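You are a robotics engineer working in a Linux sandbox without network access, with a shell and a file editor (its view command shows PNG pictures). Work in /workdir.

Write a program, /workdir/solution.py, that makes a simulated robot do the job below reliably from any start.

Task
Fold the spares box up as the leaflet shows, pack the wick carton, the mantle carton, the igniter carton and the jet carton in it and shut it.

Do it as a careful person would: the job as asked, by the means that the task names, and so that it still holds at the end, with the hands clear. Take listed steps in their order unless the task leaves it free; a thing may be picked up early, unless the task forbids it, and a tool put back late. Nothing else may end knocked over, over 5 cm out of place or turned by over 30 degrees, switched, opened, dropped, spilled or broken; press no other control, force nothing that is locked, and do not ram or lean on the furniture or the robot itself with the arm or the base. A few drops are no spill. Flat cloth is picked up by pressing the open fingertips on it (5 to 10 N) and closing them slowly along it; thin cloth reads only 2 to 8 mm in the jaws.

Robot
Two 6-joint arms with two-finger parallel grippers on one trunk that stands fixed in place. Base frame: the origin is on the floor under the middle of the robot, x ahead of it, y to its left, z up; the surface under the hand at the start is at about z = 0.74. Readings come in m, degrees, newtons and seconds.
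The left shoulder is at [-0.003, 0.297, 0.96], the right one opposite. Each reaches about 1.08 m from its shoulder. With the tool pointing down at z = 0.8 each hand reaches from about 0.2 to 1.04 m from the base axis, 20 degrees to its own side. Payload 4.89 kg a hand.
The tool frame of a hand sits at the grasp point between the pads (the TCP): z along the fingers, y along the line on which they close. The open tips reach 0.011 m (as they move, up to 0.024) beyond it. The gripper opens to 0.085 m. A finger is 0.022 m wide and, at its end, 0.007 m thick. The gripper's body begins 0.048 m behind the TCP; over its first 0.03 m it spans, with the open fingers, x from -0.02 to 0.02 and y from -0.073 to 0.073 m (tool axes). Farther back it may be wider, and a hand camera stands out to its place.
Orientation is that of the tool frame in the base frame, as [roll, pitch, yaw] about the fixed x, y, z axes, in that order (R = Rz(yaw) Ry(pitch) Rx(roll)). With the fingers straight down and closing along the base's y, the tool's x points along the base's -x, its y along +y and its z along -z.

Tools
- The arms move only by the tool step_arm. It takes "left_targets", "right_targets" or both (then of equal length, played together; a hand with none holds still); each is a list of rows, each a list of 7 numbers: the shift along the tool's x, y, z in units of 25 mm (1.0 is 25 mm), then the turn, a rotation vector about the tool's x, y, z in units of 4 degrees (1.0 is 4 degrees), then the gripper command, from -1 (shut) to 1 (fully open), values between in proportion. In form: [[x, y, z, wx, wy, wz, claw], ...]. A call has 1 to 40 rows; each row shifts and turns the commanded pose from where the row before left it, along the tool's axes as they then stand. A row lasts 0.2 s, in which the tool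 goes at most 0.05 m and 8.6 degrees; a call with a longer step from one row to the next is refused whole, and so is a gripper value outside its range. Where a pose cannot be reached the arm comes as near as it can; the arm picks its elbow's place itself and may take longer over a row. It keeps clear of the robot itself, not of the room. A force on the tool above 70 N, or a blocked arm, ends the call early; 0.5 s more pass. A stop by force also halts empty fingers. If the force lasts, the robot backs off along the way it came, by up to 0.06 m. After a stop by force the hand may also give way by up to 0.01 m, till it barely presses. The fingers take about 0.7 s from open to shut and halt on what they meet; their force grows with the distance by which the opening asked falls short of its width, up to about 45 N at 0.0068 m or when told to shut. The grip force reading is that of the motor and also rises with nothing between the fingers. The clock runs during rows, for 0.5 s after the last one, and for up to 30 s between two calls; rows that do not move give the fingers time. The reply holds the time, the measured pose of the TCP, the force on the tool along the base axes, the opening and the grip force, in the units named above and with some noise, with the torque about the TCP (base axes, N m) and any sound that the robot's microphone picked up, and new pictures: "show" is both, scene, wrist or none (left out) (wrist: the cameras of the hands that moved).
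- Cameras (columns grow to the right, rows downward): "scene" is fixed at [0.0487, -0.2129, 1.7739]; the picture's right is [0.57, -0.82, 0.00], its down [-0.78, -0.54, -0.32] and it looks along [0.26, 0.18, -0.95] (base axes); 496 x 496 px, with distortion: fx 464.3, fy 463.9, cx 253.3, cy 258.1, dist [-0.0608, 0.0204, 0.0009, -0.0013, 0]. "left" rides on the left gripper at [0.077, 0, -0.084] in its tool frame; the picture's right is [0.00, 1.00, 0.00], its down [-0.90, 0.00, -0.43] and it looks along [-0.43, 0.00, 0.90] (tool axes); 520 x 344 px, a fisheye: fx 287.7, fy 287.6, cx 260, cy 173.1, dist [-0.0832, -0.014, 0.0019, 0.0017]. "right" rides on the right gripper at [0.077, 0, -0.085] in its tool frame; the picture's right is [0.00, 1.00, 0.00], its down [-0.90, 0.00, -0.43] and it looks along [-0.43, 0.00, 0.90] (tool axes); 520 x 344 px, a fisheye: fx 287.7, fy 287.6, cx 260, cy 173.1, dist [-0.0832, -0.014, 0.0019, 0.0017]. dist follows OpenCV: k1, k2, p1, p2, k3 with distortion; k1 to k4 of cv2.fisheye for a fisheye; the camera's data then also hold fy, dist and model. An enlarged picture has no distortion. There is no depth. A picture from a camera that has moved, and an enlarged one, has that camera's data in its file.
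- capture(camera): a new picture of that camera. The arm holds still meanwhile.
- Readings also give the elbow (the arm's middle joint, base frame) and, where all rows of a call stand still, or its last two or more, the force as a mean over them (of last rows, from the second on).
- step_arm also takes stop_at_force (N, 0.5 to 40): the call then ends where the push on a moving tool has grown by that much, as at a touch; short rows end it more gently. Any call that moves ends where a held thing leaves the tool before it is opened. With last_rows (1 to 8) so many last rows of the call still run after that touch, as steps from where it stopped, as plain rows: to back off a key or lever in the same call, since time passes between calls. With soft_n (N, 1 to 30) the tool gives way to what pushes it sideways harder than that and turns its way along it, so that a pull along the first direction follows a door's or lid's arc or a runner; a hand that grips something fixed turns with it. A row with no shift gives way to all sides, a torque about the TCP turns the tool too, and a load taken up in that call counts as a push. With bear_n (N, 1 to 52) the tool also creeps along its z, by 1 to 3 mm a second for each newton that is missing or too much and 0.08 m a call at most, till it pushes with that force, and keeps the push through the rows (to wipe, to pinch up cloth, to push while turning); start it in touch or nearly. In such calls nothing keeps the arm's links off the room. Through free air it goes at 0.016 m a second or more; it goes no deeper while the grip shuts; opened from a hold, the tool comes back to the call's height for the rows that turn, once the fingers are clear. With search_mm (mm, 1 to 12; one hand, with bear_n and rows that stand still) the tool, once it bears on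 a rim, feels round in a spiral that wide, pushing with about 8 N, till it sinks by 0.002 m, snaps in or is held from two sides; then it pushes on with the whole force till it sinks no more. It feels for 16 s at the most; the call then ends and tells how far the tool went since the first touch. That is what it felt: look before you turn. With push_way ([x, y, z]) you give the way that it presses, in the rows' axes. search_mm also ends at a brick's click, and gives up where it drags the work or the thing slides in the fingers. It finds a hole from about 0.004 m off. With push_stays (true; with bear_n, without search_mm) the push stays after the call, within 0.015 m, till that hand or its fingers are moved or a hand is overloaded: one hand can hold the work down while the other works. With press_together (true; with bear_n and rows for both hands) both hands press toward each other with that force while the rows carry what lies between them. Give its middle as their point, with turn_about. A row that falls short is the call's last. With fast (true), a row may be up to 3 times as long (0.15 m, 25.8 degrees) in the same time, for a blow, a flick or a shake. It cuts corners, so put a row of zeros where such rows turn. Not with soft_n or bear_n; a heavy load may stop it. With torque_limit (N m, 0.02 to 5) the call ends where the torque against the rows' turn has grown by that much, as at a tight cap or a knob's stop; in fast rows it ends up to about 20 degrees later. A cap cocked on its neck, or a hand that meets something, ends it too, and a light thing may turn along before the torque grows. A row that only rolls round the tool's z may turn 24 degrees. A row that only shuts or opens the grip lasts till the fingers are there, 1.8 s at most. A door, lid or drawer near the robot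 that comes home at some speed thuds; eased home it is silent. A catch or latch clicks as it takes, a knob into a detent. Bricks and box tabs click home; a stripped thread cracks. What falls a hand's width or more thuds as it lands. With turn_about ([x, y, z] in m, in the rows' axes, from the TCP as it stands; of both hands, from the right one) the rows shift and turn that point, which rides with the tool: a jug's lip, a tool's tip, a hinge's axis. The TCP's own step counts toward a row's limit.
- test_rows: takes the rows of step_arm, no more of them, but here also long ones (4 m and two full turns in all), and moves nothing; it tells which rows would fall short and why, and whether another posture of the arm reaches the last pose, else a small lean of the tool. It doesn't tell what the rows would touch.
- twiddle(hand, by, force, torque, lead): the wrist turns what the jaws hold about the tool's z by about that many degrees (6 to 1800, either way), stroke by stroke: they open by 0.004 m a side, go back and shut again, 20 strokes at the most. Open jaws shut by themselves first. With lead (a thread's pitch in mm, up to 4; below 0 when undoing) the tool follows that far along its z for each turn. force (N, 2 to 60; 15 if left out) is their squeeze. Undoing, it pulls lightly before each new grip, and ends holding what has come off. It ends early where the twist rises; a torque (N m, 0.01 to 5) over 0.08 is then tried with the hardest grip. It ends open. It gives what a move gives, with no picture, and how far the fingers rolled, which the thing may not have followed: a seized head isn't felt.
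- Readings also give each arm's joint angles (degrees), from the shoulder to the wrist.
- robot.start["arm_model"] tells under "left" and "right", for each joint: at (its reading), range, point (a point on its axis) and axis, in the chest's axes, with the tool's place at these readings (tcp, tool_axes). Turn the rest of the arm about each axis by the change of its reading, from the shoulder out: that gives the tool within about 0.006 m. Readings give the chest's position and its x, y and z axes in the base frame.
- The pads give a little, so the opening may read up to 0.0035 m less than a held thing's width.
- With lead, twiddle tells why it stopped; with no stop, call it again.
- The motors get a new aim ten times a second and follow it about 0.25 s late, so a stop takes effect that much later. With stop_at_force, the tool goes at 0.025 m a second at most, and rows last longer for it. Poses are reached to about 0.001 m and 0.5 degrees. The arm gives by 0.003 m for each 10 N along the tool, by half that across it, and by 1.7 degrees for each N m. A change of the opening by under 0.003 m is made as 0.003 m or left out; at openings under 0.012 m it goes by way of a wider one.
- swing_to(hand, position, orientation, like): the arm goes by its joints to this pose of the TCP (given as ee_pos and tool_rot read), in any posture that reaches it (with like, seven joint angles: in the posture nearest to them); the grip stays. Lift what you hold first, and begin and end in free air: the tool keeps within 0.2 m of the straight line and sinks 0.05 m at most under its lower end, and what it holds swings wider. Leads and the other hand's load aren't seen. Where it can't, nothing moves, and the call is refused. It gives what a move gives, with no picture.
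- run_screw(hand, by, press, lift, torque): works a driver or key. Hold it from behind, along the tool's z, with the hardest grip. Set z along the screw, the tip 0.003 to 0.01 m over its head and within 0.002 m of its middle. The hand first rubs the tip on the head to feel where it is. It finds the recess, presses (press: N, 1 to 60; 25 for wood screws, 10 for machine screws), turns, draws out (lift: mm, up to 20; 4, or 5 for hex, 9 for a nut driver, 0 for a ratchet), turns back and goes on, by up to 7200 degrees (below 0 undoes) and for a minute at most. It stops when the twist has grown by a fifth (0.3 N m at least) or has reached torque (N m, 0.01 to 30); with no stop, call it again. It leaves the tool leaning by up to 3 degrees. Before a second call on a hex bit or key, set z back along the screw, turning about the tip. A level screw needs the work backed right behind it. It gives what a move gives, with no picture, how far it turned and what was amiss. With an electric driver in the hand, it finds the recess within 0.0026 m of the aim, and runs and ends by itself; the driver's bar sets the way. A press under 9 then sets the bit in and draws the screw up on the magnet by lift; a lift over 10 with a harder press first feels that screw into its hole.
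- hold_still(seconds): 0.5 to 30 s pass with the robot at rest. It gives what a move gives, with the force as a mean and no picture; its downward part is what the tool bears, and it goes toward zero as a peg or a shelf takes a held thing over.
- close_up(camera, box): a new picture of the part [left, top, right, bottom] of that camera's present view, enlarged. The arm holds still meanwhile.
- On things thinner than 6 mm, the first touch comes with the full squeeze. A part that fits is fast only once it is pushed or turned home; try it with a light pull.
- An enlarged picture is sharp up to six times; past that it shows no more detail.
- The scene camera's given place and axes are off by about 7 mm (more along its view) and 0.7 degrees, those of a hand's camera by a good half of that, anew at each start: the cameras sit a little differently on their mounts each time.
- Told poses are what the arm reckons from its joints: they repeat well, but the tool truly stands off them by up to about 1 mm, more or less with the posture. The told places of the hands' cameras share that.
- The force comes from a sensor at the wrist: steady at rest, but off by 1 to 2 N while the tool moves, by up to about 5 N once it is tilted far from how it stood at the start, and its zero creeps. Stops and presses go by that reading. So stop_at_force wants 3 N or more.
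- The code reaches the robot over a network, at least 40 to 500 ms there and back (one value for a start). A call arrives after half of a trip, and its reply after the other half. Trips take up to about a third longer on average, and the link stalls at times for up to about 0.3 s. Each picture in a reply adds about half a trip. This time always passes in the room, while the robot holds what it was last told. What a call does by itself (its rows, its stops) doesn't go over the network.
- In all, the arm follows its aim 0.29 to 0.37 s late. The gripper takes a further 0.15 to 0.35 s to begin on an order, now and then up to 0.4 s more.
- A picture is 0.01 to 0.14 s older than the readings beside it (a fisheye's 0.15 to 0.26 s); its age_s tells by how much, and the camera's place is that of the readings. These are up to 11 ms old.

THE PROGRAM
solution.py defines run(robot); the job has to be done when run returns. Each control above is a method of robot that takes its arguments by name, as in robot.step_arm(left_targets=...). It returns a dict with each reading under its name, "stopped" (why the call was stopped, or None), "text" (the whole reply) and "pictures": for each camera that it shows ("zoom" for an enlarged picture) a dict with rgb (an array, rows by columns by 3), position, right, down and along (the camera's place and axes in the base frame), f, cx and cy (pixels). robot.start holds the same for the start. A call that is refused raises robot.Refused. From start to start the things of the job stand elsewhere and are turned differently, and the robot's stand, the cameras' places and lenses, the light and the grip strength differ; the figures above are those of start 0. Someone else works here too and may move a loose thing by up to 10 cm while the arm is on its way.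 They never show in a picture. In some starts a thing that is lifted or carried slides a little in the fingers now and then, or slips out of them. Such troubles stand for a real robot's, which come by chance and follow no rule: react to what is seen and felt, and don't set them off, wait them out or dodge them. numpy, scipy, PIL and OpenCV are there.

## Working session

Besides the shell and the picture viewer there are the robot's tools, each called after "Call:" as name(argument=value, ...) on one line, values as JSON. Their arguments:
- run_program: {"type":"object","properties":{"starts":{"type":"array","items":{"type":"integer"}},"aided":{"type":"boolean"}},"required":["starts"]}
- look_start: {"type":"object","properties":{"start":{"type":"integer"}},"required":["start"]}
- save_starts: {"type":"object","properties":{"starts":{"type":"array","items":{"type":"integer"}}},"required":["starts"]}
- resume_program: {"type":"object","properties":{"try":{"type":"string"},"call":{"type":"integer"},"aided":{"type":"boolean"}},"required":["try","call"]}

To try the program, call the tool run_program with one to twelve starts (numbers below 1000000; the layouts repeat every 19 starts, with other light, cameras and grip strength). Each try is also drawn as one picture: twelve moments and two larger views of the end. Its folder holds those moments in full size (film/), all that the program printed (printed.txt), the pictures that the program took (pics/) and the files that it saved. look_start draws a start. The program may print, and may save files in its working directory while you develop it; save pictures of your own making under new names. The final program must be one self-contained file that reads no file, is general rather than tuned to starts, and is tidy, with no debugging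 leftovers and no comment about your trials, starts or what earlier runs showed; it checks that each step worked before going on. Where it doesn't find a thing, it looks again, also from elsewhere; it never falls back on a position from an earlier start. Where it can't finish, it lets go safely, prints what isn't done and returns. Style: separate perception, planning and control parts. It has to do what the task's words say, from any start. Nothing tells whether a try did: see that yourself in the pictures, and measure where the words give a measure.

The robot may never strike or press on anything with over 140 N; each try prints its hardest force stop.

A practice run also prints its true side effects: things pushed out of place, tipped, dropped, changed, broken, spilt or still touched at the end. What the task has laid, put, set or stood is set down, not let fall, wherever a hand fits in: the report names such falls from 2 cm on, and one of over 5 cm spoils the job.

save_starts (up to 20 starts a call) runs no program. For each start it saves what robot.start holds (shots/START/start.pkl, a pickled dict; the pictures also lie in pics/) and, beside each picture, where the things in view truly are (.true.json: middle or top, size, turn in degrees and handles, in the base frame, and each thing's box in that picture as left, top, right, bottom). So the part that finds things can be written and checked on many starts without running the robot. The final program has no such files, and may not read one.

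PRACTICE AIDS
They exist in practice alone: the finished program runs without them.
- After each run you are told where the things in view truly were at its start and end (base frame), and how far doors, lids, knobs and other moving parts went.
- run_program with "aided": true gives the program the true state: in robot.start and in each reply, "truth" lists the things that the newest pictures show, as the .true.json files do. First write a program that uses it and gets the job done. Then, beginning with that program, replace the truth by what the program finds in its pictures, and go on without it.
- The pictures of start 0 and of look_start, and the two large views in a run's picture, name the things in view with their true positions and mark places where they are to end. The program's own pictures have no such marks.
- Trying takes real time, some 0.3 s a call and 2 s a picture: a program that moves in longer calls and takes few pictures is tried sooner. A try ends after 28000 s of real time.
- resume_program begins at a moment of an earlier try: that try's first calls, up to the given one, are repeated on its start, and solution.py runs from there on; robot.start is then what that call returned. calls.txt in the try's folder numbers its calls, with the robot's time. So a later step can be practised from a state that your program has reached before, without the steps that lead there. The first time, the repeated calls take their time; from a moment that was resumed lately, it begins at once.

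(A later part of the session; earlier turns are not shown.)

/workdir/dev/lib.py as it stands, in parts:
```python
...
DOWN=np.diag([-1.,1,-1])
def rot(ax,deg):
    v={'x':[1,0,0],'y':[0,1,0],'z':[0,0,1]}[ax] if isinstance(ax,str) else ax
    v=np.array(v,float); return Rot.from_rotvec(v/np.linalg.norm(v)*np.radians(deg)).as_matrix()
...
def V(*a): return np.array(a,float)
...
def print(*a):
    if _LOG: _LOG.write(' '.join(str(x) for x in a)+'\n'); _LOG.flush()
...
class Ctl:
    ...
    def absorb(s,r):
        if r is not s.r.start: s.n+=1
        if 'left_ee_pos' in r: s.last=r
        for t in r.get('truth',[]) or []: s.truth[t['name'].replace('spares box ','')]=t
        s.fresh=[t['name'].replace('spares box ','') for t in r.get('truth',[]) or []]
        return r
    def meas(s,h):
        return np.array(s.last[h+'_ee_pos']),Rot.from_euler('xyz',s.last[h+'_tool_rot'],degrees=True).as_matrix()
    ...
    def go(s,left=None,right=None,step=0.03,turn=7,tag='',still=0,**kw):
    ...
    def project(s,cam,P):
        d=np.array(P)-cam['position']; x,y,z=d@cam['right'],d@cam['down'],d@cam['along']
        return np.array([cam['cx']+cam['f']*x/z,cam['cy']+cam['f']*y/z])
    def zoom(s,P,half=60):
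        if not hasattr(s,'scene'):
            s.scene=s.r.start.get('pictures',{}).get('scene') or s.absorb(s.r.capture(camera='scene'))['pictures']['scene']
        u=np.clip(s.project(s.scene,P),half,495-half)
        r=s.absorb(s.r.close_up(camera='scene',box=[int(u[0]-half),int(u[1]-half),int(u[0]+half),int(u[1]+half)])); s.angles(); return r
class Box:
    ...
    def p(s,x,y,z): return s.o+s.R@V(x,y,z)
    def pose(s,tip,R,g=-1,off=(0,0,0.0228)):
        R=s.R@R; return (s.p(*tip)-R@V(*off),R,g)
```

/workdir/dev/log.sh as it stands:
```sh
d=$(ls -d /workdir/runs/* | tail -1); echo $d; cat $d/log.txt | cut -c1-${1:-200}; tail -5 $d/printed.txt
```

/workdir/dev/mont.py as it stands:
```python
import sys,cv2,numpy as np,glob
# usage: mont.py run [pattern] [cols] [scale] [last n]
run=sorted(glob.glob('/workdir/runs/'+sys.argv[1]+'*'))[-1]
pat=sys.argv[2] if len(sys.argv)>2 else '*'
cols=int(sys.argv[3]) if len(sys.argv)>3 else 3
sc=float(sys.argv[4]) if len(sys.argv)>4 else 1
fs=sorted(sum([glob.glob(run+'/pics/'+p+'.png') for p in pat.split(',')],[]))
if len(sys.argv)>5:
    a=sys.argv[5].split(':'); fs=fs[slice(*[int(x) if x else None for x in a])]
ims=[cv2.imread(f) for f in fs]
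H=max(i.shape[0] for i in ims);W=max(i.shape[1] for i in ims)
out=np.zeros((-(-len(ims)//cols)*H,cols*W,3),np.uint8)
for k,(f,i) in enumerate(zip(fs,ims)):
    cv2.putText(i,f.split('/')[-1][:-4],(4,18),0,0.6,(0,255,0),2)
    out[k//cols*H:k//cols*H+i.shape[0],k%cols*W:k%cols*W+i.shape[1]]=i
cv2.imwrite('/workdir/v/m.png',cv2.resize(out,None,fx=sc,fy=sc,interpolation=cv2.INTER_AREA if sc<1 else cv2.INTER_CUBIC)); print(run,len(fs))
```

```bash
cd /workdir; cat > solution.py <<'E'
import sys; sys.path.insert(0,'/workdir/dev')
from lib import *
def run(robot):
    c=Ctl(robot); B=Box(0.4465,0.158,4.4)
    RR=rot('z',90)@DOWN
    c.go(left=(c.cmd['left'][0]+V(0,0,-0.008),None,None),tag='press',still=3)
    R,g,off=DOWN,-1,(0.011,0,0.0228); y=0.05
    def probe(name,x,z=-0.0002,dth=8,extra=0.0):
        print('==',name)
        c.go(right=B.pose((0.14,y,0.03),R,g,off),tag='above',still=3)
        c.go(right=B.pose((0.136,y,z),R,g,off),tag='low',still=3,step=0.01)
        c.go(right=B.pose((x,y,z),R,g,off),tag=f'x{x:.4f}',still=2,step=0.003)
        W=[]
        for th in np.arange(dth,33,dth):
            t=np.radians(th); W.append(B.pose((x-0.04*(1-np.cos(t))-extra*th/32,y,z+0.04*np.sin(t)),R,g,off))
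        c.go(right=W,tag='arc',still=3)
        c.zoom(B.p(0.05,0,0.03),70)
        return c.truth['right side']['now']>10
    ok=probe('a',0.129) or probe('b',0.1275) or probe('c',0.126) or probe('d',0.1275,dth=16)
    if not ok: return
    c.go(right=B.pose((0.15,y,0.02),R,g,off),tag=f'back',still=3,step=0.005)
    c.zoom(B.p(0.05,0,0.03),70)
    c.go(right=B.pose((0.15,y,0.002),R,g,off),tag=f'back',still=3,step=0.005)
    c.go(right=[B.pose((0.125,y,0.002),R,g,off),B.pose((0.112,y,0.015),R,g,off),B.pose((0.1,y,0.026),R,g,off)],tag=f'in',still=3,step=0.005)
    for x in (0.1,0.093,0.085,0.075,0.065):
        c.go(right=B.pose((x,y,0.026),R,g,off),tag=f'x{x}',still=3,step=0.005)
        c.zoom(B.p(0.05,0,0.03),70)
        c.go(right=B.pose((0.14,y,0.026),R,g,off),tag=f'back',still=3,step=0.01)
        c.zoom(B.p(0.05,0,0.03),70)
    robot.hold_still(seconds=20)
    c.zoom(B.p(0.05,0,0.03),70)
E
```

```text
(no output)
```

Call:
resume_program(try="004_start1", call=11, aided=true)

```text
start 1: the program ran to its end; ended at 119 s after 37 calls; force stops 0; side effects: spares box is still touched; picture: runs/009_start1/film.png
truly, at the start (base frame, m): spares box middle [0.446, 0.158, 0.741], turned 5.0 degrees; wick carton middle [0.553, -0.18, 0.759], turned -86.0 degrees; spares box inside top [0.446, 0.16, 0.743], turned 5.0 degrees; mantle carton middle [0.486, -0.184, 0.759], turned -86.0 degrees; igniter carton middle [0.414, -0.189, 0.759], turned -86.0 degrees; jet carton middle [0.346, -0.194, 0.759], turned -86.0 degrees; spares box right back ear middle [0.548, 0.283, 0.741], turned to 0.0 degrees (shut 90.0, open 0.0); spares box right side middle [0.558, 0.167, 0.741], turned to 0.0 degrees (shut 90.0, open 0.0); spares box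 back wall middle [0.437, 0.275, 0.741], turned to -0.0 degrees (shut 90.0, open 0.0); spares box right lid wing middle [0.53, 0.397, 0.741], turned to 0.0 degrees (shut 90.0, open 0.0); spares box right front ear middle [0.567, 0.049, 0.741], turned to 0.0 degrees (shut 90.0, open 0.0); spares box lid middle [0.428, 0.386, 0.741], turned to 0.0 degrees (shut 90.0, open 0.0); spares box front wall middle [0.455, 0.041, 0.741], turned to -0.0 degrees (shut 90.0, open 0.0); spares box wall top middle [0.457, 0.018, 0.741], turned to 0.0 degrees (shut 90.0, open 0.0); spares box left back ear middle [0.326, 0.265, 0.741], turned to 0.0 degrees (shut 90.0, open 0.0); spares box left side middle [0.335, 0.149, 0.741], turned to 0.0 degrees (shut 90.0, open 0.0)
truly, at the end (base frame, m): spares box middle [0.445, 0.158, 0.741], turned 3.0 degrees; wick carton middle [0.553, -0.18, 0.759], turned -86.0 degrees; spares box inside top [0.445, 0.16, 0.743], turned 3.0 degrees; mantle carton middle [0.486, -0.184, 0.759], turned -86.0 degrees; igniter carton middle [0.414, -0.189, 0.759], turned -86.0 degrees; jet carton middle [0.346, -0.194, 0.759], turned -86.0 degrees; spares box back wall middle [0.439, 0.275, 0.742], turned to 0.1 degrees (shut 90.0, open 0.0); spares box right side middle [0.543, 0.164, 0.761], turned to 73.5 degrees (shut 90.0, open 0.0); spares box right back ear middle [0.536, 0.28, 0.761], turned to -0.3 degrees (shut 90.0, open 0.0); spares box left back ear middle [0.327, 0.268, 0.742], turned to 0.0 degrees (shut 90.0, open 0.0); spares box left side middle [0.334, 0.152, 0.742], turned to 0.0 degrees (shut 90.0, open 0.0); spares box lid middle [0.432, 0.387, 0.742], turned to -0.1 degrees (shut 90.0, open 0.0); spares box right front ear middle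 [0.55, 0.046, 0.761], turned to -0.3 degrees (shut 90.0, open 0.0); spares box left lid wing middle [0.33, 0.384, 0.742], turned to -0.0 degrees (shut 90.0, open 0.0); spares box right lid wing middle [0.534, 0.396, 0.742], turned to -0.0 degrees (shut 90.0, open 0.0); spares box front wall middle [0.452, 0.042, 0.742], turned to 0.0 degrees (shut 90.0, open 0.0)
truly, parts that move: spares box right back ear turns from 90 (shut) to 0 (open) degrees: 0 at the start, -0.3 to 0 on the way, -0.3 at the end; spares box right side turns from 90 (shut) to 0 (open) degrees: 0 at the start, 0 to 134.2 on the way, 73.5 at the end; spares box back wall turns from 90 (shut) to 0 (open) degrees: -0 at the start, -0 to 0.1 on the way, 0.1 at the end; spares box right lid wing turns from 90 (shut) to 0 (open) degrees: 0 at the start, 0 to 0 on the way, -0 at the end; spares box right front ear turns from 90 (shut) to 0 (open) degrees: 0 at the start, -0.3 to 0 on the way, -0.3 at the end; spares box lid turns from 90 (shut) to 0 (open) degrees: 0 at the start, -0.1 to 0 on the way, -0.1 at the end; spares box front wall turns from 90 (shut) to 0 (open) degrees: -0 at the start, -0 to -0 on the way, 0 at the end; spares box wall top turns from 90 (shut) to 0 (open) degrees: 0 at the start, 0 to 0 on the way, 0 at the end
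```

```bash
cd /workdir; dev/log.sh
```

```text
/workdir/runs/009_start1
[press] #1 l: e=(0.2,0.3,7.3) a=0.5 F=(-4.3,-3.3,25.9) g=0   
== a
[above] #2 r: e=(-0.0,-0.1,0.7) a=0.2 F=(-1.0,-0.4,0.1) g=0   
[low] #3 r: e=(-0.2,-0.1,0.2) a=0.2 F=(-0.8,0.1,0.3) g=0   
[x0.1290] #4 r: e=(2.1,-0.1,1.3) a=0.6 F=(6.6,1.9,0.3) g=0   
[arc] #5 r: e=(0.2,-0.5,-0.1) a=0.1 F=(-0.7,-0.2,0.6) g=0   
     RS=1 LS=0 RF=-0 RB=0 LB=0 FW=-0 BW=0 LID=-0 LW=0 RW=0 [([0.446, 0.158, 0.741], 4.0, 0)]
== b
[above] #7 r: e=(-0.2,-0.1,0.5) a=0.2 F=(-0.5,-0.2,0.0) g=0   
[low] #8 r: e=(-0.3,0.1,0.3) a=0.2 F=(-0.1,-0.2,0.6) g=0   
[x0.1275] #9 r: e=(3.7,-0.1,1.4) a=0.8 F=(10.0,1.7,0.5) g=0   
[arc] #10 r: e=(3.4,-0.5,0.8) a=0.8 F=(10.2,1.6,-1.2) g=0   
     RS=33 LS=0 RF=-0 RB=0 LB=0 FW=-0 BW=0 LID=-0 LW=0 RW=0 [([0.446, 0.158, 0.741], 4.0, 0)]
[back] #12 r: e=(-0.3,-0.0,0.1) a=0.2 F=(-0.7,-0.3,-0.4) g=0   
     RS=13 LS=0 RF=-0 RB=0 LB=0 FW=-0 BW=0 LID=-0 LW=0 RW=0 [([0.446, 0.158, 0.741], 4.0, 0)]
[back] #14 r: e=(0.0,0.4,0.3) a=0.1 F=(-0.4,-0.4,0.5) g=0   
[in] #15 r: e=(2.5,-0.2,1.9) a=0.4 F=(5.6,0.5,2.6) g=0   
[x0.1] #16 r: e=(2.4,-0.2,2.0) a=0.4 F=(5.3,0.5,2.7) g=0   
     RS=73 LS=0 RF=-0 RB=0 LB=0 FW=0 BW=0 LID=-0 LW=0 RW=0 [([0.444, 0.158, 0.741], 4.0, 0)]
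[back] #18 r: e=(-0.1,-0.2,0.3) a=0.2 F=(-1.0,-0.4,0.0) g=0   
     RS=39 LS=0 RF=-0 RB=0 LB=0 FW=0 BW=0 LID=-0 LW=0 RW=0 [([0.444, 0.158, 0.741], 4.0, 0)]
[x0.093] #20 r: e=(2.0,-0.6,1.0) a=0.4 F=(4.4,-0.9,1.0) g=0   
     RS=85 LS=0 RF=-0 RB=0 LB=0 FW=0 BW=0 LID=-0 LW=0 RW=-0 [([0.444, 0.158, 0.741], 4.0, 0)]
[back] #22 r: e=(-0.2,-0.3,0.3) a=0.2 F=(-0.8,-0.5,-0.4) g=0   
     RS=45 LS=0 RF=-0 RB=0 LB=0 FW=0 BW=0 LID=-0 LW=0 RW=-0 [([0.445, 0.158, 0.741], 4.0, 0)]
[x0.085] #24 r: e=(2.8,-0.3,1.7) a=0.5 F=(5.9,0.8,1.2) g=0   
     RS=98 LS=0 RF=-0 RB=0 LB=0 FW=0 BW=0 LID=-0 LW=-0 RW=-0 [([0.445, 0.158, 0.741], 4.0, 0)]
[back] #26 r: e=(-0.0,-0.5,0.4) a=0.1 F=(-0.6,0.3,-0.4) g=0   
     RS=52 LS=0 RF=-0 RB=0 LB=0 FW=0 BW=0 LID=-0 LW=-0 RW=-0 [([0.445, 0.158, 0.741], 4.0, 0)]
[x0.075] #28 r: e=(2.3,-0.1,1.3) a=0.4 F=(6.5,-0.4,0.2) g=0   
     RS=119 LS=0 RF=-0 RB=0 LB=0 FW=0 BW=0 LID=-0 LW=-0 RW=-0 [([0.445, 0.158, 0.741], 4.0, 0)]
[back] #30 r: e=(-0.4,-0.4,0.4) a=0.1 F=(-1.2,-0.2,0.1) g=0   
     RS=64 LS=0 RF=-0 RB=0 LB=0 FW=0 BW=0 LID=-0 LW=-0 RW=-0 [([0.445, 0.158, 0.741], 4.0, 0)]
[x0.065] #32 r: e=(2.1,0.1,1.5) a=0.4 F=(5.4,0.2,2.0) g=0   
     RS=134 LS=0 RF=-0 RB=-0 LB=0 FW=0 BW=0 LID=-0 LW=-0 RW=-0 [([0.445, 0.158, 0.741], 4.0, 0)]
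[back] #34 r: e=(0.5,-0.6,0.2) a=0.1 F=(-1.0,0.2,0.1) g=0   
     RS=74 LS=0 RF=-0 RB=-0 LB=0 FW=0 BW=0 LID=-0 LW=-0 RW=-0 [([0.445, 0.158, 0.741], 3.0, 0)]
     RS=74 LS=0 RF=-0 RB=-0 LB=0 FW=0 BW=0 LID=-0 LW=-0 RW=-0 [([0.445, 0.158, 0.741], 3.0, 0)]
```

```bash
cd /workdir
cat > solution.py <<'E'
import sys; sys.path.insert(0,'/workdir/dev')
from lib import *
def run(robot):
    c=Ctl(robot); B=Box(0.445,0.158,3.3)
    R,g,off=DOWN,-1,(0.011,0,0.0228); y=0.0
    def P(th,r=0.03):
        t=np.radians(th); return B.pose((0.0915+r*np.cos(t)+0.0015*np.sin(t),y,0.0015+r*np.sin(t)-0.0015*np.cos(t)),R,g,off)
    c.go(right=P(50),tag='pre')
    for th,hold in ((138,10),(138,0),(138,0),(152,0),(162,0),(172,0),(182,0)):
        c.go(right=[P(a) for a in np.linspace(50,th,12)],tag=f'th{th}',still=3)
        if hold: robot.hold_still(seconds=hold)
        c.zoom(B.p(0.05,0,0.03),70)
        c.go(right=[P(a) for a in np.linspace(th,50,12)],tag=f'back',still=3)
        c.zoom(B.p(0.05,0,0.03),70)
E
```

```text
(no output)
```

Call:
resume_program(try="009_start1", call=46, aided=true)

```text
start 1: the program ran to its end; ended at 174 s after 31 calls; force stops 0; side effects: spares box is still touched; picture: runs/010_start1/film.png
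truly, at the start (base frame, m): spares box middle [0.446, 0.158, 0.741], turned 5.0 degrees; wick carton middle [0.553, -0.18, 0.759], turned -86.0 degrees; spares box inside top [0.446, 0.16, 0.743], turned 5.0 degrees; mantle carton middle [0.486, -0.184, 0.759], turned -86.0 degrees; igniter carton middle [0.414, -0.189, 0.759], turned -86.0 degrees; jet carton middle [0.346, -0.194, 0.759], turned -86.0 degrees; spares box right back ear middle [0.548, 0.283, 0.741], turned to 0.0 degrees (shut 90.0, open 0.0); spares box right side middle [0.558, 0.167, 0.741], turned to 0.0 degrees (shut 90.0, open 0.0); spares box back wall middle [0.437, 0.275, 0.741], turned to -0.0 degrees (shut 90.0, open 0.0); spares box right lid wing middle [0.53, 0.397, 0.741], turned to 0.0 degrees (shut 90.0, open 0.0); spares box right front ear middle [0.567, 0.049, 0.741], turned to 0.0 degrees (shut 90.0, open 0.0); spares box lid middle [0.428, 0.386, 0.741], turned to 0.0 degrees (shut 90.0, open 0.0); spares box front wall middle [0.455, 0.041, 0.741], turned to -0.0 degrees (shut 90.0, open 0.0); spares box wall top middle [0.457, 0.018, 0.741], turned to 0.0 degrees (shut 90.0, open 0.0); spares box left back ear middle [0.326, 0.265, 0.741], turned to 0.0 degrees (shut 90.0, open 0.0); spares box left side middle [0.335, 0.149, 0.741], turned to 0.0 degrees (shut 90.0, open 0.0)
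truly, at the end (base frame, m): spares box middle [0.445, 0.158, 0.741], turned 3.0 degrees; wick carton middle [0.553, -0.18, 0.759], turned -86.0 degrees; spares box inside top [0.445, 0.16, 0.743], turned 3.0 degrees; mantle carton middle [0.486, -0.184, 0.759], turned -86.0 degrees; igniter carton middle [0.414, -0.189, 0.759], turned -86.0 degrees; jet carton middle [0.346, -0.194, 0.759], turned -86.0 degrees; spares box right side middle [0.535, 0.163, 0.762], turned to 93.4 degrees (shut 90.0, open 0.0); spares box back wall middle [0.439, 0.275, 0.742], turned to 0.0 degrees (shut 90.0, open 0.0); spares box right back ear middle [0.544, 0.275, 0.762], turned to -39.8 degrees (shut 90.0, open 0.0); spares box right front ear middle [0.558, 0.052, 0.763], turned to -39.8 degrees (shut 90.0, open 0.0); spares box left back ear middle [0.327, 0.268, 0.742], turned to 0.0 degrees (shut 90.0, open 0.0); spares box left side middle [0.334, 0.152, 0.742], turned to 0.0 degrees (shut 90.0, open 0.0); spares box lid middle [0.433, 0.387, 0.742], turned to -0.1 degrees (shut 90.0, open 0.0); spares box front wall middle [0.452, 0.041, 0.742], turned to -0.0 degrees (shut 90.0, open 0.0); spares box left lid wing middle [0.33, 0.384, 0.742], turned to -0.0 degrees (shut 90.0, open 0.0); spares box right lid wing middle [0.535, 0.395, 0.742], turned to -0.0 degrees (shut 90.0, open 0.0)
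truly, parts that move: spares box right back ear turns from 90 (shut) to 0 (open) degrees: 0 at the start, -77.6 to 0 on the way, -39.8 at the end; spares box right side turns from 90 (shut) to 0 (open) degrees: 0 at the start, 0 to 160.4 on the way, 93.4 at the end; spares box back wall turns from 90 (shut) to 0 (open) degrees: -0 at the start, -0 to 0.1 on the way, 0 at the end; spares box right lid wing turns from 90 (shut) to 0 (open) degrees: 0 at the start, 0 to 0 on the way, -0 at the end; spares box right front ear turns from 90 (shut) to 0 (open) degrees: 0 at the start, -77.6 to 0 on the way, -39.8 at the end; spares box lid turns from 90 (shut) to 0 (open) degrees: 0 at the start, -0.1 to 0 on the way, -0.1 at the end; spares box front wall turns from 90 (shut) to 0 (open) degrees: -0 at the start, -0 to -0 on the way, -0 at the end; spares box wall top turns from 90 (shut) to 0 (open) degrees: 0 at the start, 0 to 0 on the way, -0 at the end
```

```bash
cd /workdir; dev/log.sh; tail -4 runs/009*/calls.txt
```

```text
/workdir/runs/010_start1
[pre] #1 r: e=(-0.4,-0.1,-0.1) a=0.2 F=(-1.1,-0.2,0.2) g=0   
[th138] #2 r: e=(1.0,0.3,1.9) a=0.2 F=(3.3,0.0,3.5) g=0   
     RS=134 LS=0 RF=-0 RB=-0 LB=0 FW=0 WT=-0 BW=0 LID=-0 LW=-0 [([0.445, 0.158, 0.741], 3.0, 0)]
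[back] #5 r: e=(-0.5,0.2,0.2) a=0.1 F=(-1.0,-0.3,-0.1) g=0   
     RS=80 LS=0 RF=-0 RB=-0 LB=0 FW=0 BW=0 LID=-0 LW=-0 RW=-0 [([0.445, 0.158, 0.741], 3.0, 0)]
[th138] #7 r: e=(0.9,0.3,1.7) a=0.2 F=(3.0,-0.3,3.1) g=0   
     RS=134 LS=0 RF=-0 RB=-0 LB=0 FW=-0 WT=-0 BW=0 LID=-0 LW=-0 [([0.445, 0.158, 0.741], 3.0, 0)]
[back] #9 r: e=(-0.4,1.0,0.5) a=0.1 F=(-0.6,-0.2,-0.1) g=0   
     RS=80 LS=0 RF=-0 RB=-0 LB=0 FW=-0 BW=0 LID=-0 LW=-0 RW=-0 [([0.445, 0.158, 0.741], 3.0, 0)]
[th138] #11 r: e=(1.1,0.3,1.7) a=0.3 F=(4.0,-0.2,1.2) g=0   
     RS=134 LS=0 RF=-0 RB=-0 LB=0 FW=-0 WT=-0 BW=0 LID=-0 LW=-0 [([0.445, 0.158, 0.741], 3.0, 0)]
[back] #13 r: e=(-0.1,0.6,0.7) a=0.1 F=(-0.8,-0.4,0.4) g=0   
     RS=80 LS=0 RF=-0 RB=-0 LB=0 FW=-0 BW=0 LID=-0 LW=-0 RW=-0 [([0.445, 0.158, 0.741], 3.0, 0)]
[th152] #15 r: e=(2.9,0.6,5.5) a=0.5 F=(6.2,-1.2,8.0) g=0   
     RS=140 LS=0 RF=-12 RB=-12 LB=0 FW=-0 WT=-0 BW=0 LID=-0 LW=-0 [([0.445, 0.158, 0.741], 3.0, 0)]
[back] #17 r: e=(0.1,0.3,0.4) a=0.1 F=(-0.6,0.2,0.3) g=0   
     RS=82 LS=0 RF=-1 RB=-1 LB=0 FW=-0 BW=0 LID=-0 LW=-0 RW=-0 [([0.445, 0.158, 0.741], 3.0, 0)]
[th162] #19 r: e=(3.4,0.7,7.9) a=0.6 F=(8.2,-1.0,13.4) g=0   
     RS=146 LS=0 RF=-26 RB=-25 LB=0 FW=-0 WT=-0 BW=0 LID=-0 LW=-0 [([0.445, 0.158, 0.741], 3.0, 0)]
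[back] #21 r: e=(0.1,0.0,0.7) a=0.1 F=(-0.4,0.0,0.0) g=0   
     RS=85 LS=0 RF=-10 RB=-10 LB=0 FW=-0 BW=0 LID=-0 LW=-0 RW=-0 [([0.445, 0.158, 0.741], 3.0, 0)]
[th172] #23 r: e=(3.3,0.5,10.3) a=0.5 F=(7.0,-2.6,18.3) g=0   
     RS=153 LS=0 RF=-50 RB=-50 LB=0 FW=-0 WT=-0 BW=0 LID=-0 LW=-0 [([0.445, 0.158, 0.741], 3.0, 0)]
[back] #25 r: e=(-0.6,0.2,0.7) a=0.1 F=(-0.4,-0.1,0.2) g=0   
     RS=89 LS=0 RF=-32 RB=-32 LB=0 FW=-0 BW=0 LID=-0 LW=-0 RW=-0 [([0.445, 0.158, 0.741], 3.0, 0)]
[th182] #27 r: e=(1.6,0.4,10.8) a=0.2 F=(3.2,-4.4,21.5) g=0   
     RS=160 LS=0 RF=-78 RB=-78 LB=0 FW=-0 WT=-0 BW=0 LID=-0 LW=-0 [([0.445, 0.158, 0.741], 3.0, 0)]
[back] #29 r: e=(-0.1,0.5,0.3) a=0.1 F=(-0.7,-0.1,0.2) g=0   
     RS=93 LS=0 RF=-40 RB=-40 LB=0 FW=-0 BW=0 LID=-0 LW=-0 RW=-0 [([0.445, 0.158, 0.741], 3.0, 0)]
45 96.9 s step_arm
46 97.3 s close_up
47 118.4 s hold_still
48 118.8 s close_up
```

```bash
cd /workdir
cat > solution.py <<'E'
import sys; sys.path.insert(0,'/workdir/dev')
from lib import *
CAM=V(0.077,0,-0.084)
def campose(pos,along,right):
    along=np.array(along,float);along/=np.linalg.norm(along); right=np.array(right,float); right-=along*(along@right); right/=np.linalg.norm(right); down=np.cross(along,right)
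    C=np.array([[0,1,0],[-0.9025,0,-0.4307],[-0.4307,0,0.9025]]).T
    R=np.array([right,down,along]).T@C.T
    return (np.array(pos)-R@CAM,R,1)
def run(robot):
    c=Ctl(robot); B=Box(0.446,0.158,5)
    out=[]
    def cap(h):
        r=c.absorb(robot.capture(camera=h)); out.append((r['pictures'][h],c.meas('right'),c.last['right_finger_gap']))
    for y in (0.32,0.15,0.0):
        p=campose(B.p(0,y+0.05,0.28),(0,-0.15,-1),B.R@V(-1,0,0)); c.go(left=p,still=3); cap('left')
    p=campose((0.45,0.12,0.92),(0,-1,-0.0),(-1,0,0)); 
    c.go(left=campose((0.45,0.2,1.0),(0,-1,-0.5),(-1,0,0)),tag='a')
    c.go(left=campose((0.45,0.2,1.0),(0,-1,0),(-1,0,0)),tag='b')
    for yaw,g in((90,-1),(90,-0.3),(90,1),(0,-1)):
        c.go(right=(V(0.45,-0.1,0.95),rot('z',yaw)@DOWN,g),still=7,tag='r')
        r=c.absorb(robot.close_up(camera='left',box=[170,90,350,270])); out.append((r['pictures']['zoom'],c.meas('right'),c.last['right_finger_gap']))
    pickle.dump(out,open('out.pkl','wb'))
E
```

```text
(no output)
```

Call:
run_program(starts=[1])

```text
start 1: the program ran to its end; ended at 35 s after 16 calls; force stops 0; side effects: none; picture: runs/011_start1/film.png
truly, at the start (base frame, m): spares box middle [0.446, 0.158, 0.741], turned 5.0 degrees; wick carton middle [0.553, -0.18, 0.759], turned -86.0 degrees; spares box inside top [0.446, 0.16, 0.743], turned 5.0 degrees; mantle carton middle [0.486, -0.184, 0.759], turned -86.0 degrees; igniter carton middle [0.414, -0.189, 0.759], turned -86.0 degrees; jet carton middle [0.346, -0.194, 0.759], turned -86.0 degrees; spares box right back ear middle [0.548, 0.283, 0.741], turned to 0.0 degrees (shut 90.0, open 0.0); spares box right side middle [0.558, 0.167, 0.741], turned to 0.0 degrees (shut 90.0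, open 0.0); spares box back wall middle [0.437, 0.275, 0.741], turned to -0.0 degrees (shut 90.0, open 0.0); spares box right lid wing middle [0.53, 0.397, 0.741], turned to 0.0 degrees (shut 90.0, open 0.0); spares box right front ear middle [0.567, 0.049, 0.741], turned to 0.0 degrees (shut 90.0, open 0.0); spares box lid middle [0.428, 0.386, 0.741], turned to 0.0 degrees (shut 90.0, open 0.0); spares box front wall middle [0.455, 0.041, 0.741], turned to -0.0 degrees (shut 90.0, open 0.0); spares box wall top middle [0.457, 0.018, 0.741], turned to 0.0 degrees (shut 90.0, open 0.0); spares box left back ear middle [0.326, 0.265, 0.741], turned to 0.0 degrees (shut 90.0, open 0.0); spares box left side middle [0.335, 0.149, 0.741], turned to 0.0 degrees (shut 90.0, open 0.0)
truly, at the end (base frame, m): spares box middle [0.446, 0.158, 0.741], turned 5.0 degrees; wick carton middle [0.553, -0.18, 0.759], turned -86.0 degrees; spares box inside top [0.446, 0.16, 0.743], turned 5.0 degrees; mantle carton middle [0.486, -0.184, 0.759], turned -86.0 degrees; igniter carton middle [0.414, -0.189, 0.759], turned -86.0 degrees; jet carton middle [0.346, -0.194, 0.759], turned -86.0 degrees; spares board middle [0.448, -0.187, 0.745], turned -86.0 degrees; spares box inner wall middle [0.459, -0.005, 0.741], turned to 0.0 degrees (shut 90.0, open 0.0); spares box front wall middle [0.455, 0.041, 0.741], turned to -0.0 degrees (shut 90.0, open 0.0); spares box wall top middle [0.457, 0.018, 0.741], turned to 0.0 degrees (shut 90.0, open 0.0); spares box left front ear middle [0.344, 0.031, 0.741], turned to 0.0 degrees (shut 90.0, open 0.0); spares box right front ear middle [0.567, 0.049, 0.741], turned to 0.0 degrees (shut 90.0, open 0.0); spares box left side middle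 [0.335, 0.149, 0.741], turned to 0.0 degrees (shut 90.0, open 0.0); spares box right side middle [0.558, 0.167, 0.741], turned to 0.0 degrees (shut 90.0, open 0.0); spares box back wall middle [0.437, 0.275, 0.741], turned to -0.0 degrees (shut 90.0, open 0.0); spares box left back ear middle [0.326, 0.265, 0.741], turned to 0.0 degrees (shut 90.0, open 0.0)
truly, parts that move: spares box right back ear turns from 90 (shut) to 0 (open) degrees: 0 at the start, 0 to 0 on the way, 0 at the end; spares box right side turns from 90 (shut) to 0 (open) degrees: 0 at the start, 0 to 0 on the way, 0 at the end; spares box back wall turns from 90 (shut) to 0 (open) degrees: -0 at the start, -0 to -0 on the way, -0 at the end; spares box right lid wing turns from 90 (shut) to 0 (open) degrees: 0 at the start, 0 to 0 on the way, 0 at the end; spares box right front ear turns from 90 (shut) to 0 (open) degrees: 0 at the start, 0 to 0 on the way, 0 at the end; spares box lid turns from 90 (shut) to 0 (open) degrees: 0 at the start, 0 to 0 on the way, 0 at the end; spares box front wall turns from 90 (shut) to 0 (open) degrees: -0 at the start, -0 to -0 on the way, -0 at the end; spares box wall top turns from 90 (shut) to 0 (open) degrees: 0 at the start, 0 to 0 on the way, 0 at the end
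```

```bash
cd /workdir; dev/log.sh; cat > dev/cam.py <<'E'
import numpy as np,cv2
def project(cam,P):
    P=np.asarray(P,float); d=P-cam['position']; x,y,z=d@cam['right'],d@cam['down'],d@cam['along']
    m=cam.get('model'); k=cam.get('dist')
    if m=='fisheye':
        r=np.hypot(x,y)+1e-12; t=np.arctan2(r,z); t2=t*t; s=t*(1+t2*(k[0]+t2*(k[1]+t2*(k[2]+t2*k[3]))))/r; a,b=x*s,y*s
    else:
        a,b=x/z,y/z
        if m=='radial':
            r2=a*a+b*b; s=1+r2*(k[0]+r2*(k[1]+r2*k[4])); a,b=a*s+2*k[2]*a*b+k[3]*(r2+2*a*a),b*s+k[2]*(r2+2*b*b)+2*k[3]*a*b
    return np.stack([cam['cx']+cam['f']*a,cam['cy']+cam.get('fy',cam['f'])*b],-1)
def rectify(cam,o,u,v,ur,vr,res):
    U,Vv=np.meshgrid(np.arange(ur[0],ur[1],res),np.arange(vr[0],vr[1],res))
    q=project(cam,o+U[...,None]*u+Vv[...,None]*v).astype(np.float32)
    return cv2.remap(cam['rgb'],q[...,0],q[...,1],cv2.INTER_CUBIC)
def grid(im,ur,vr,res,step=0.01):
    im=im.copy()
    for a in np.arange(np.ceil(ur[0]/step)*step,ur[1],step):
        x=int(round((a-ur[0])/res)); im[::4,min(x,im.shape[1]-1)]=(0,255,0); cv2.putText(im,f'{a*1000:.0f}',(x-8,10),0,0.33,(255,0,255),1)
    for a in np.arange(np.ceil(vr[0]/step)*step,vr[1],step):
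        y=int(round((a-vr[0])/res)); im[min(y,im.shape[0]-1),::4]=(0,255,0); cv2.putText(im,f'{a*1000:.0f}',(0,y+3),0,0.33,(255,0,255),1)
    return im
E
python3 - <<'E'
import sys,pickle,glob; sys.path.insert(0,'/workdir/dev')
from cam import *
o=pickle.load(open(sorted(glob.glob('/workdir/runs/*/out.pkl'))[-1],'rb'))
ims=[]
for k,(cam,(p,R),g) in enumerate(o[3:]):
    u=R[:,1] if k<3 else R[:,0]
    ur=(-0.09,0.1);vr=(-0.14,0.04)
    ims.append(grid(rectify(cam,p,u,R[:,2],ur,vr,0.00028),ur,vr,0.00028)); print(g)
cv2.imwrite('/workdir/v/m.png',np.vstack([np.hstack(ims[:2]),np.hstack(ims[2:])])[...,::-1])
E
```

```text
/workdir/runs/011_start1
[] #1 l: e=(-0.7,-0.5,-0.2) a=0.3 F=(-0.3,-2.0,0.9) g=85   
[] #3 l: e=(-0.2,-0.5,-0.1) a=0.3 F=(0.1,-1.6,0.9) g=85   
[] #5 l: e=(0.5,-0.9,0.1) a=0.3 F=(-0.3,-1.2,0.6) g=85   
[a] #7 l: e=(1.0,-0.1,0.1) a=0.2 F=(-3.4,-3.3,3.1) g=85   
[b] #8 l: e=(1.3,-0.1,0.0) a=0.3 F=(-5.3,-3.1,3.3) g=85   
[r] #9 r: e=(0.0,0.0,-0.3) a=0.2 F=(-0.7,-0.5,0.2) g=0   
[r] #11 r: e=(0.0,0.0,-0.3) a=0.2 F=(-0.5,-0.6,0.2) g=30   
[r] #13 r: e=(0.0,0.0,-0.3) a=0.2 F=(-0.7,-0.5,0.1) g=85   
[r] #15 r: e=(0.0,0.0,-0.2) a=0.1 F=(-0.2,0.4,-0.1) g=0   
0.0
0.03
0.0853
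0.0
```

View /workdir/v/m.png

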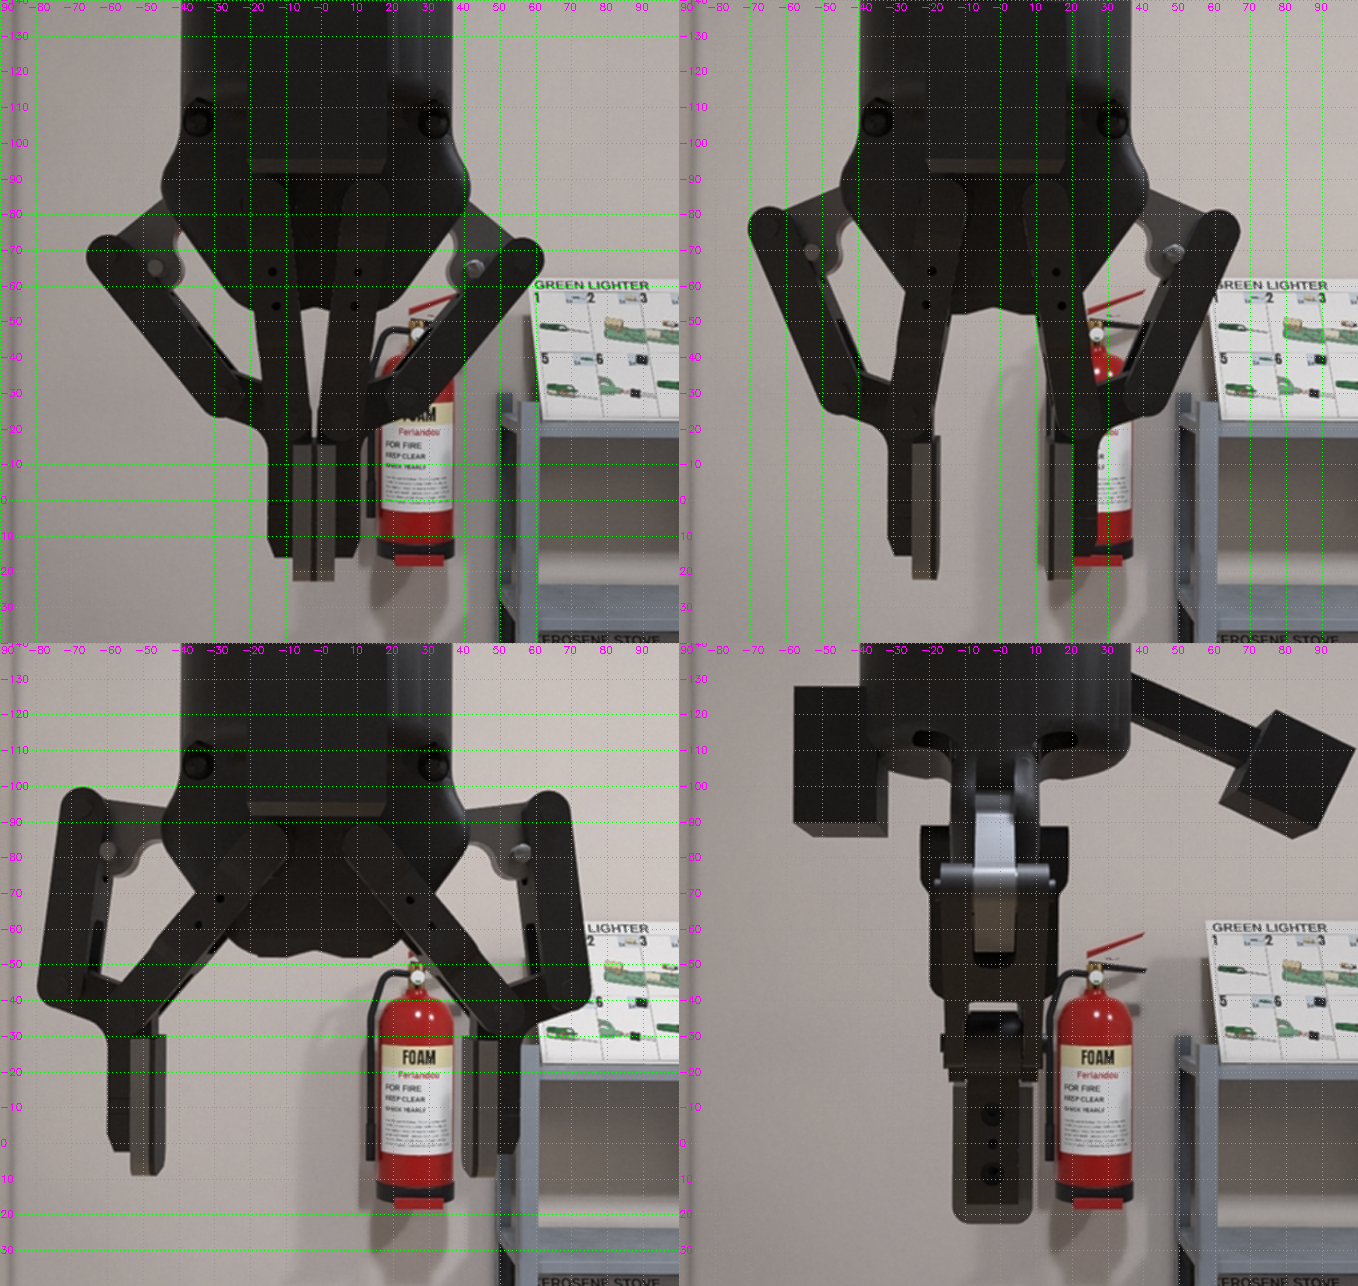

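```bash
cd /workdir
python3 - <<'E'
import sys,pickle,glob; sys.path.insert(0,'/workdir/dev')
from cam import *
o=pickle.load(open(sorted(glob.glob('/workdir/runs/*/out.pkl'))[-1],'rb'))
ims=[]
a=np.radians(4.6); u=np.array([np.cos(a),np.sin(a),0]); v=np.array([-np.sin(a),np.cos(a),0])
for k,vr in ((0,(0.19,0.37)),(1,(0.05,0.19)),(2,(-0.2,-0.06))):
    cam=o[k][0]; ur=(-0.15,0.15)
    ims.append(grid(rectify(cam,np.array([0.446,0.158,0.743]),u,v,ur,vr,0.0003),ur,vr,0.0003))
cv2.imwrite('/workdir/v/m.png',np.vstack(ims[::-1])[...,::-1])
E
```

```text
(no output)
```

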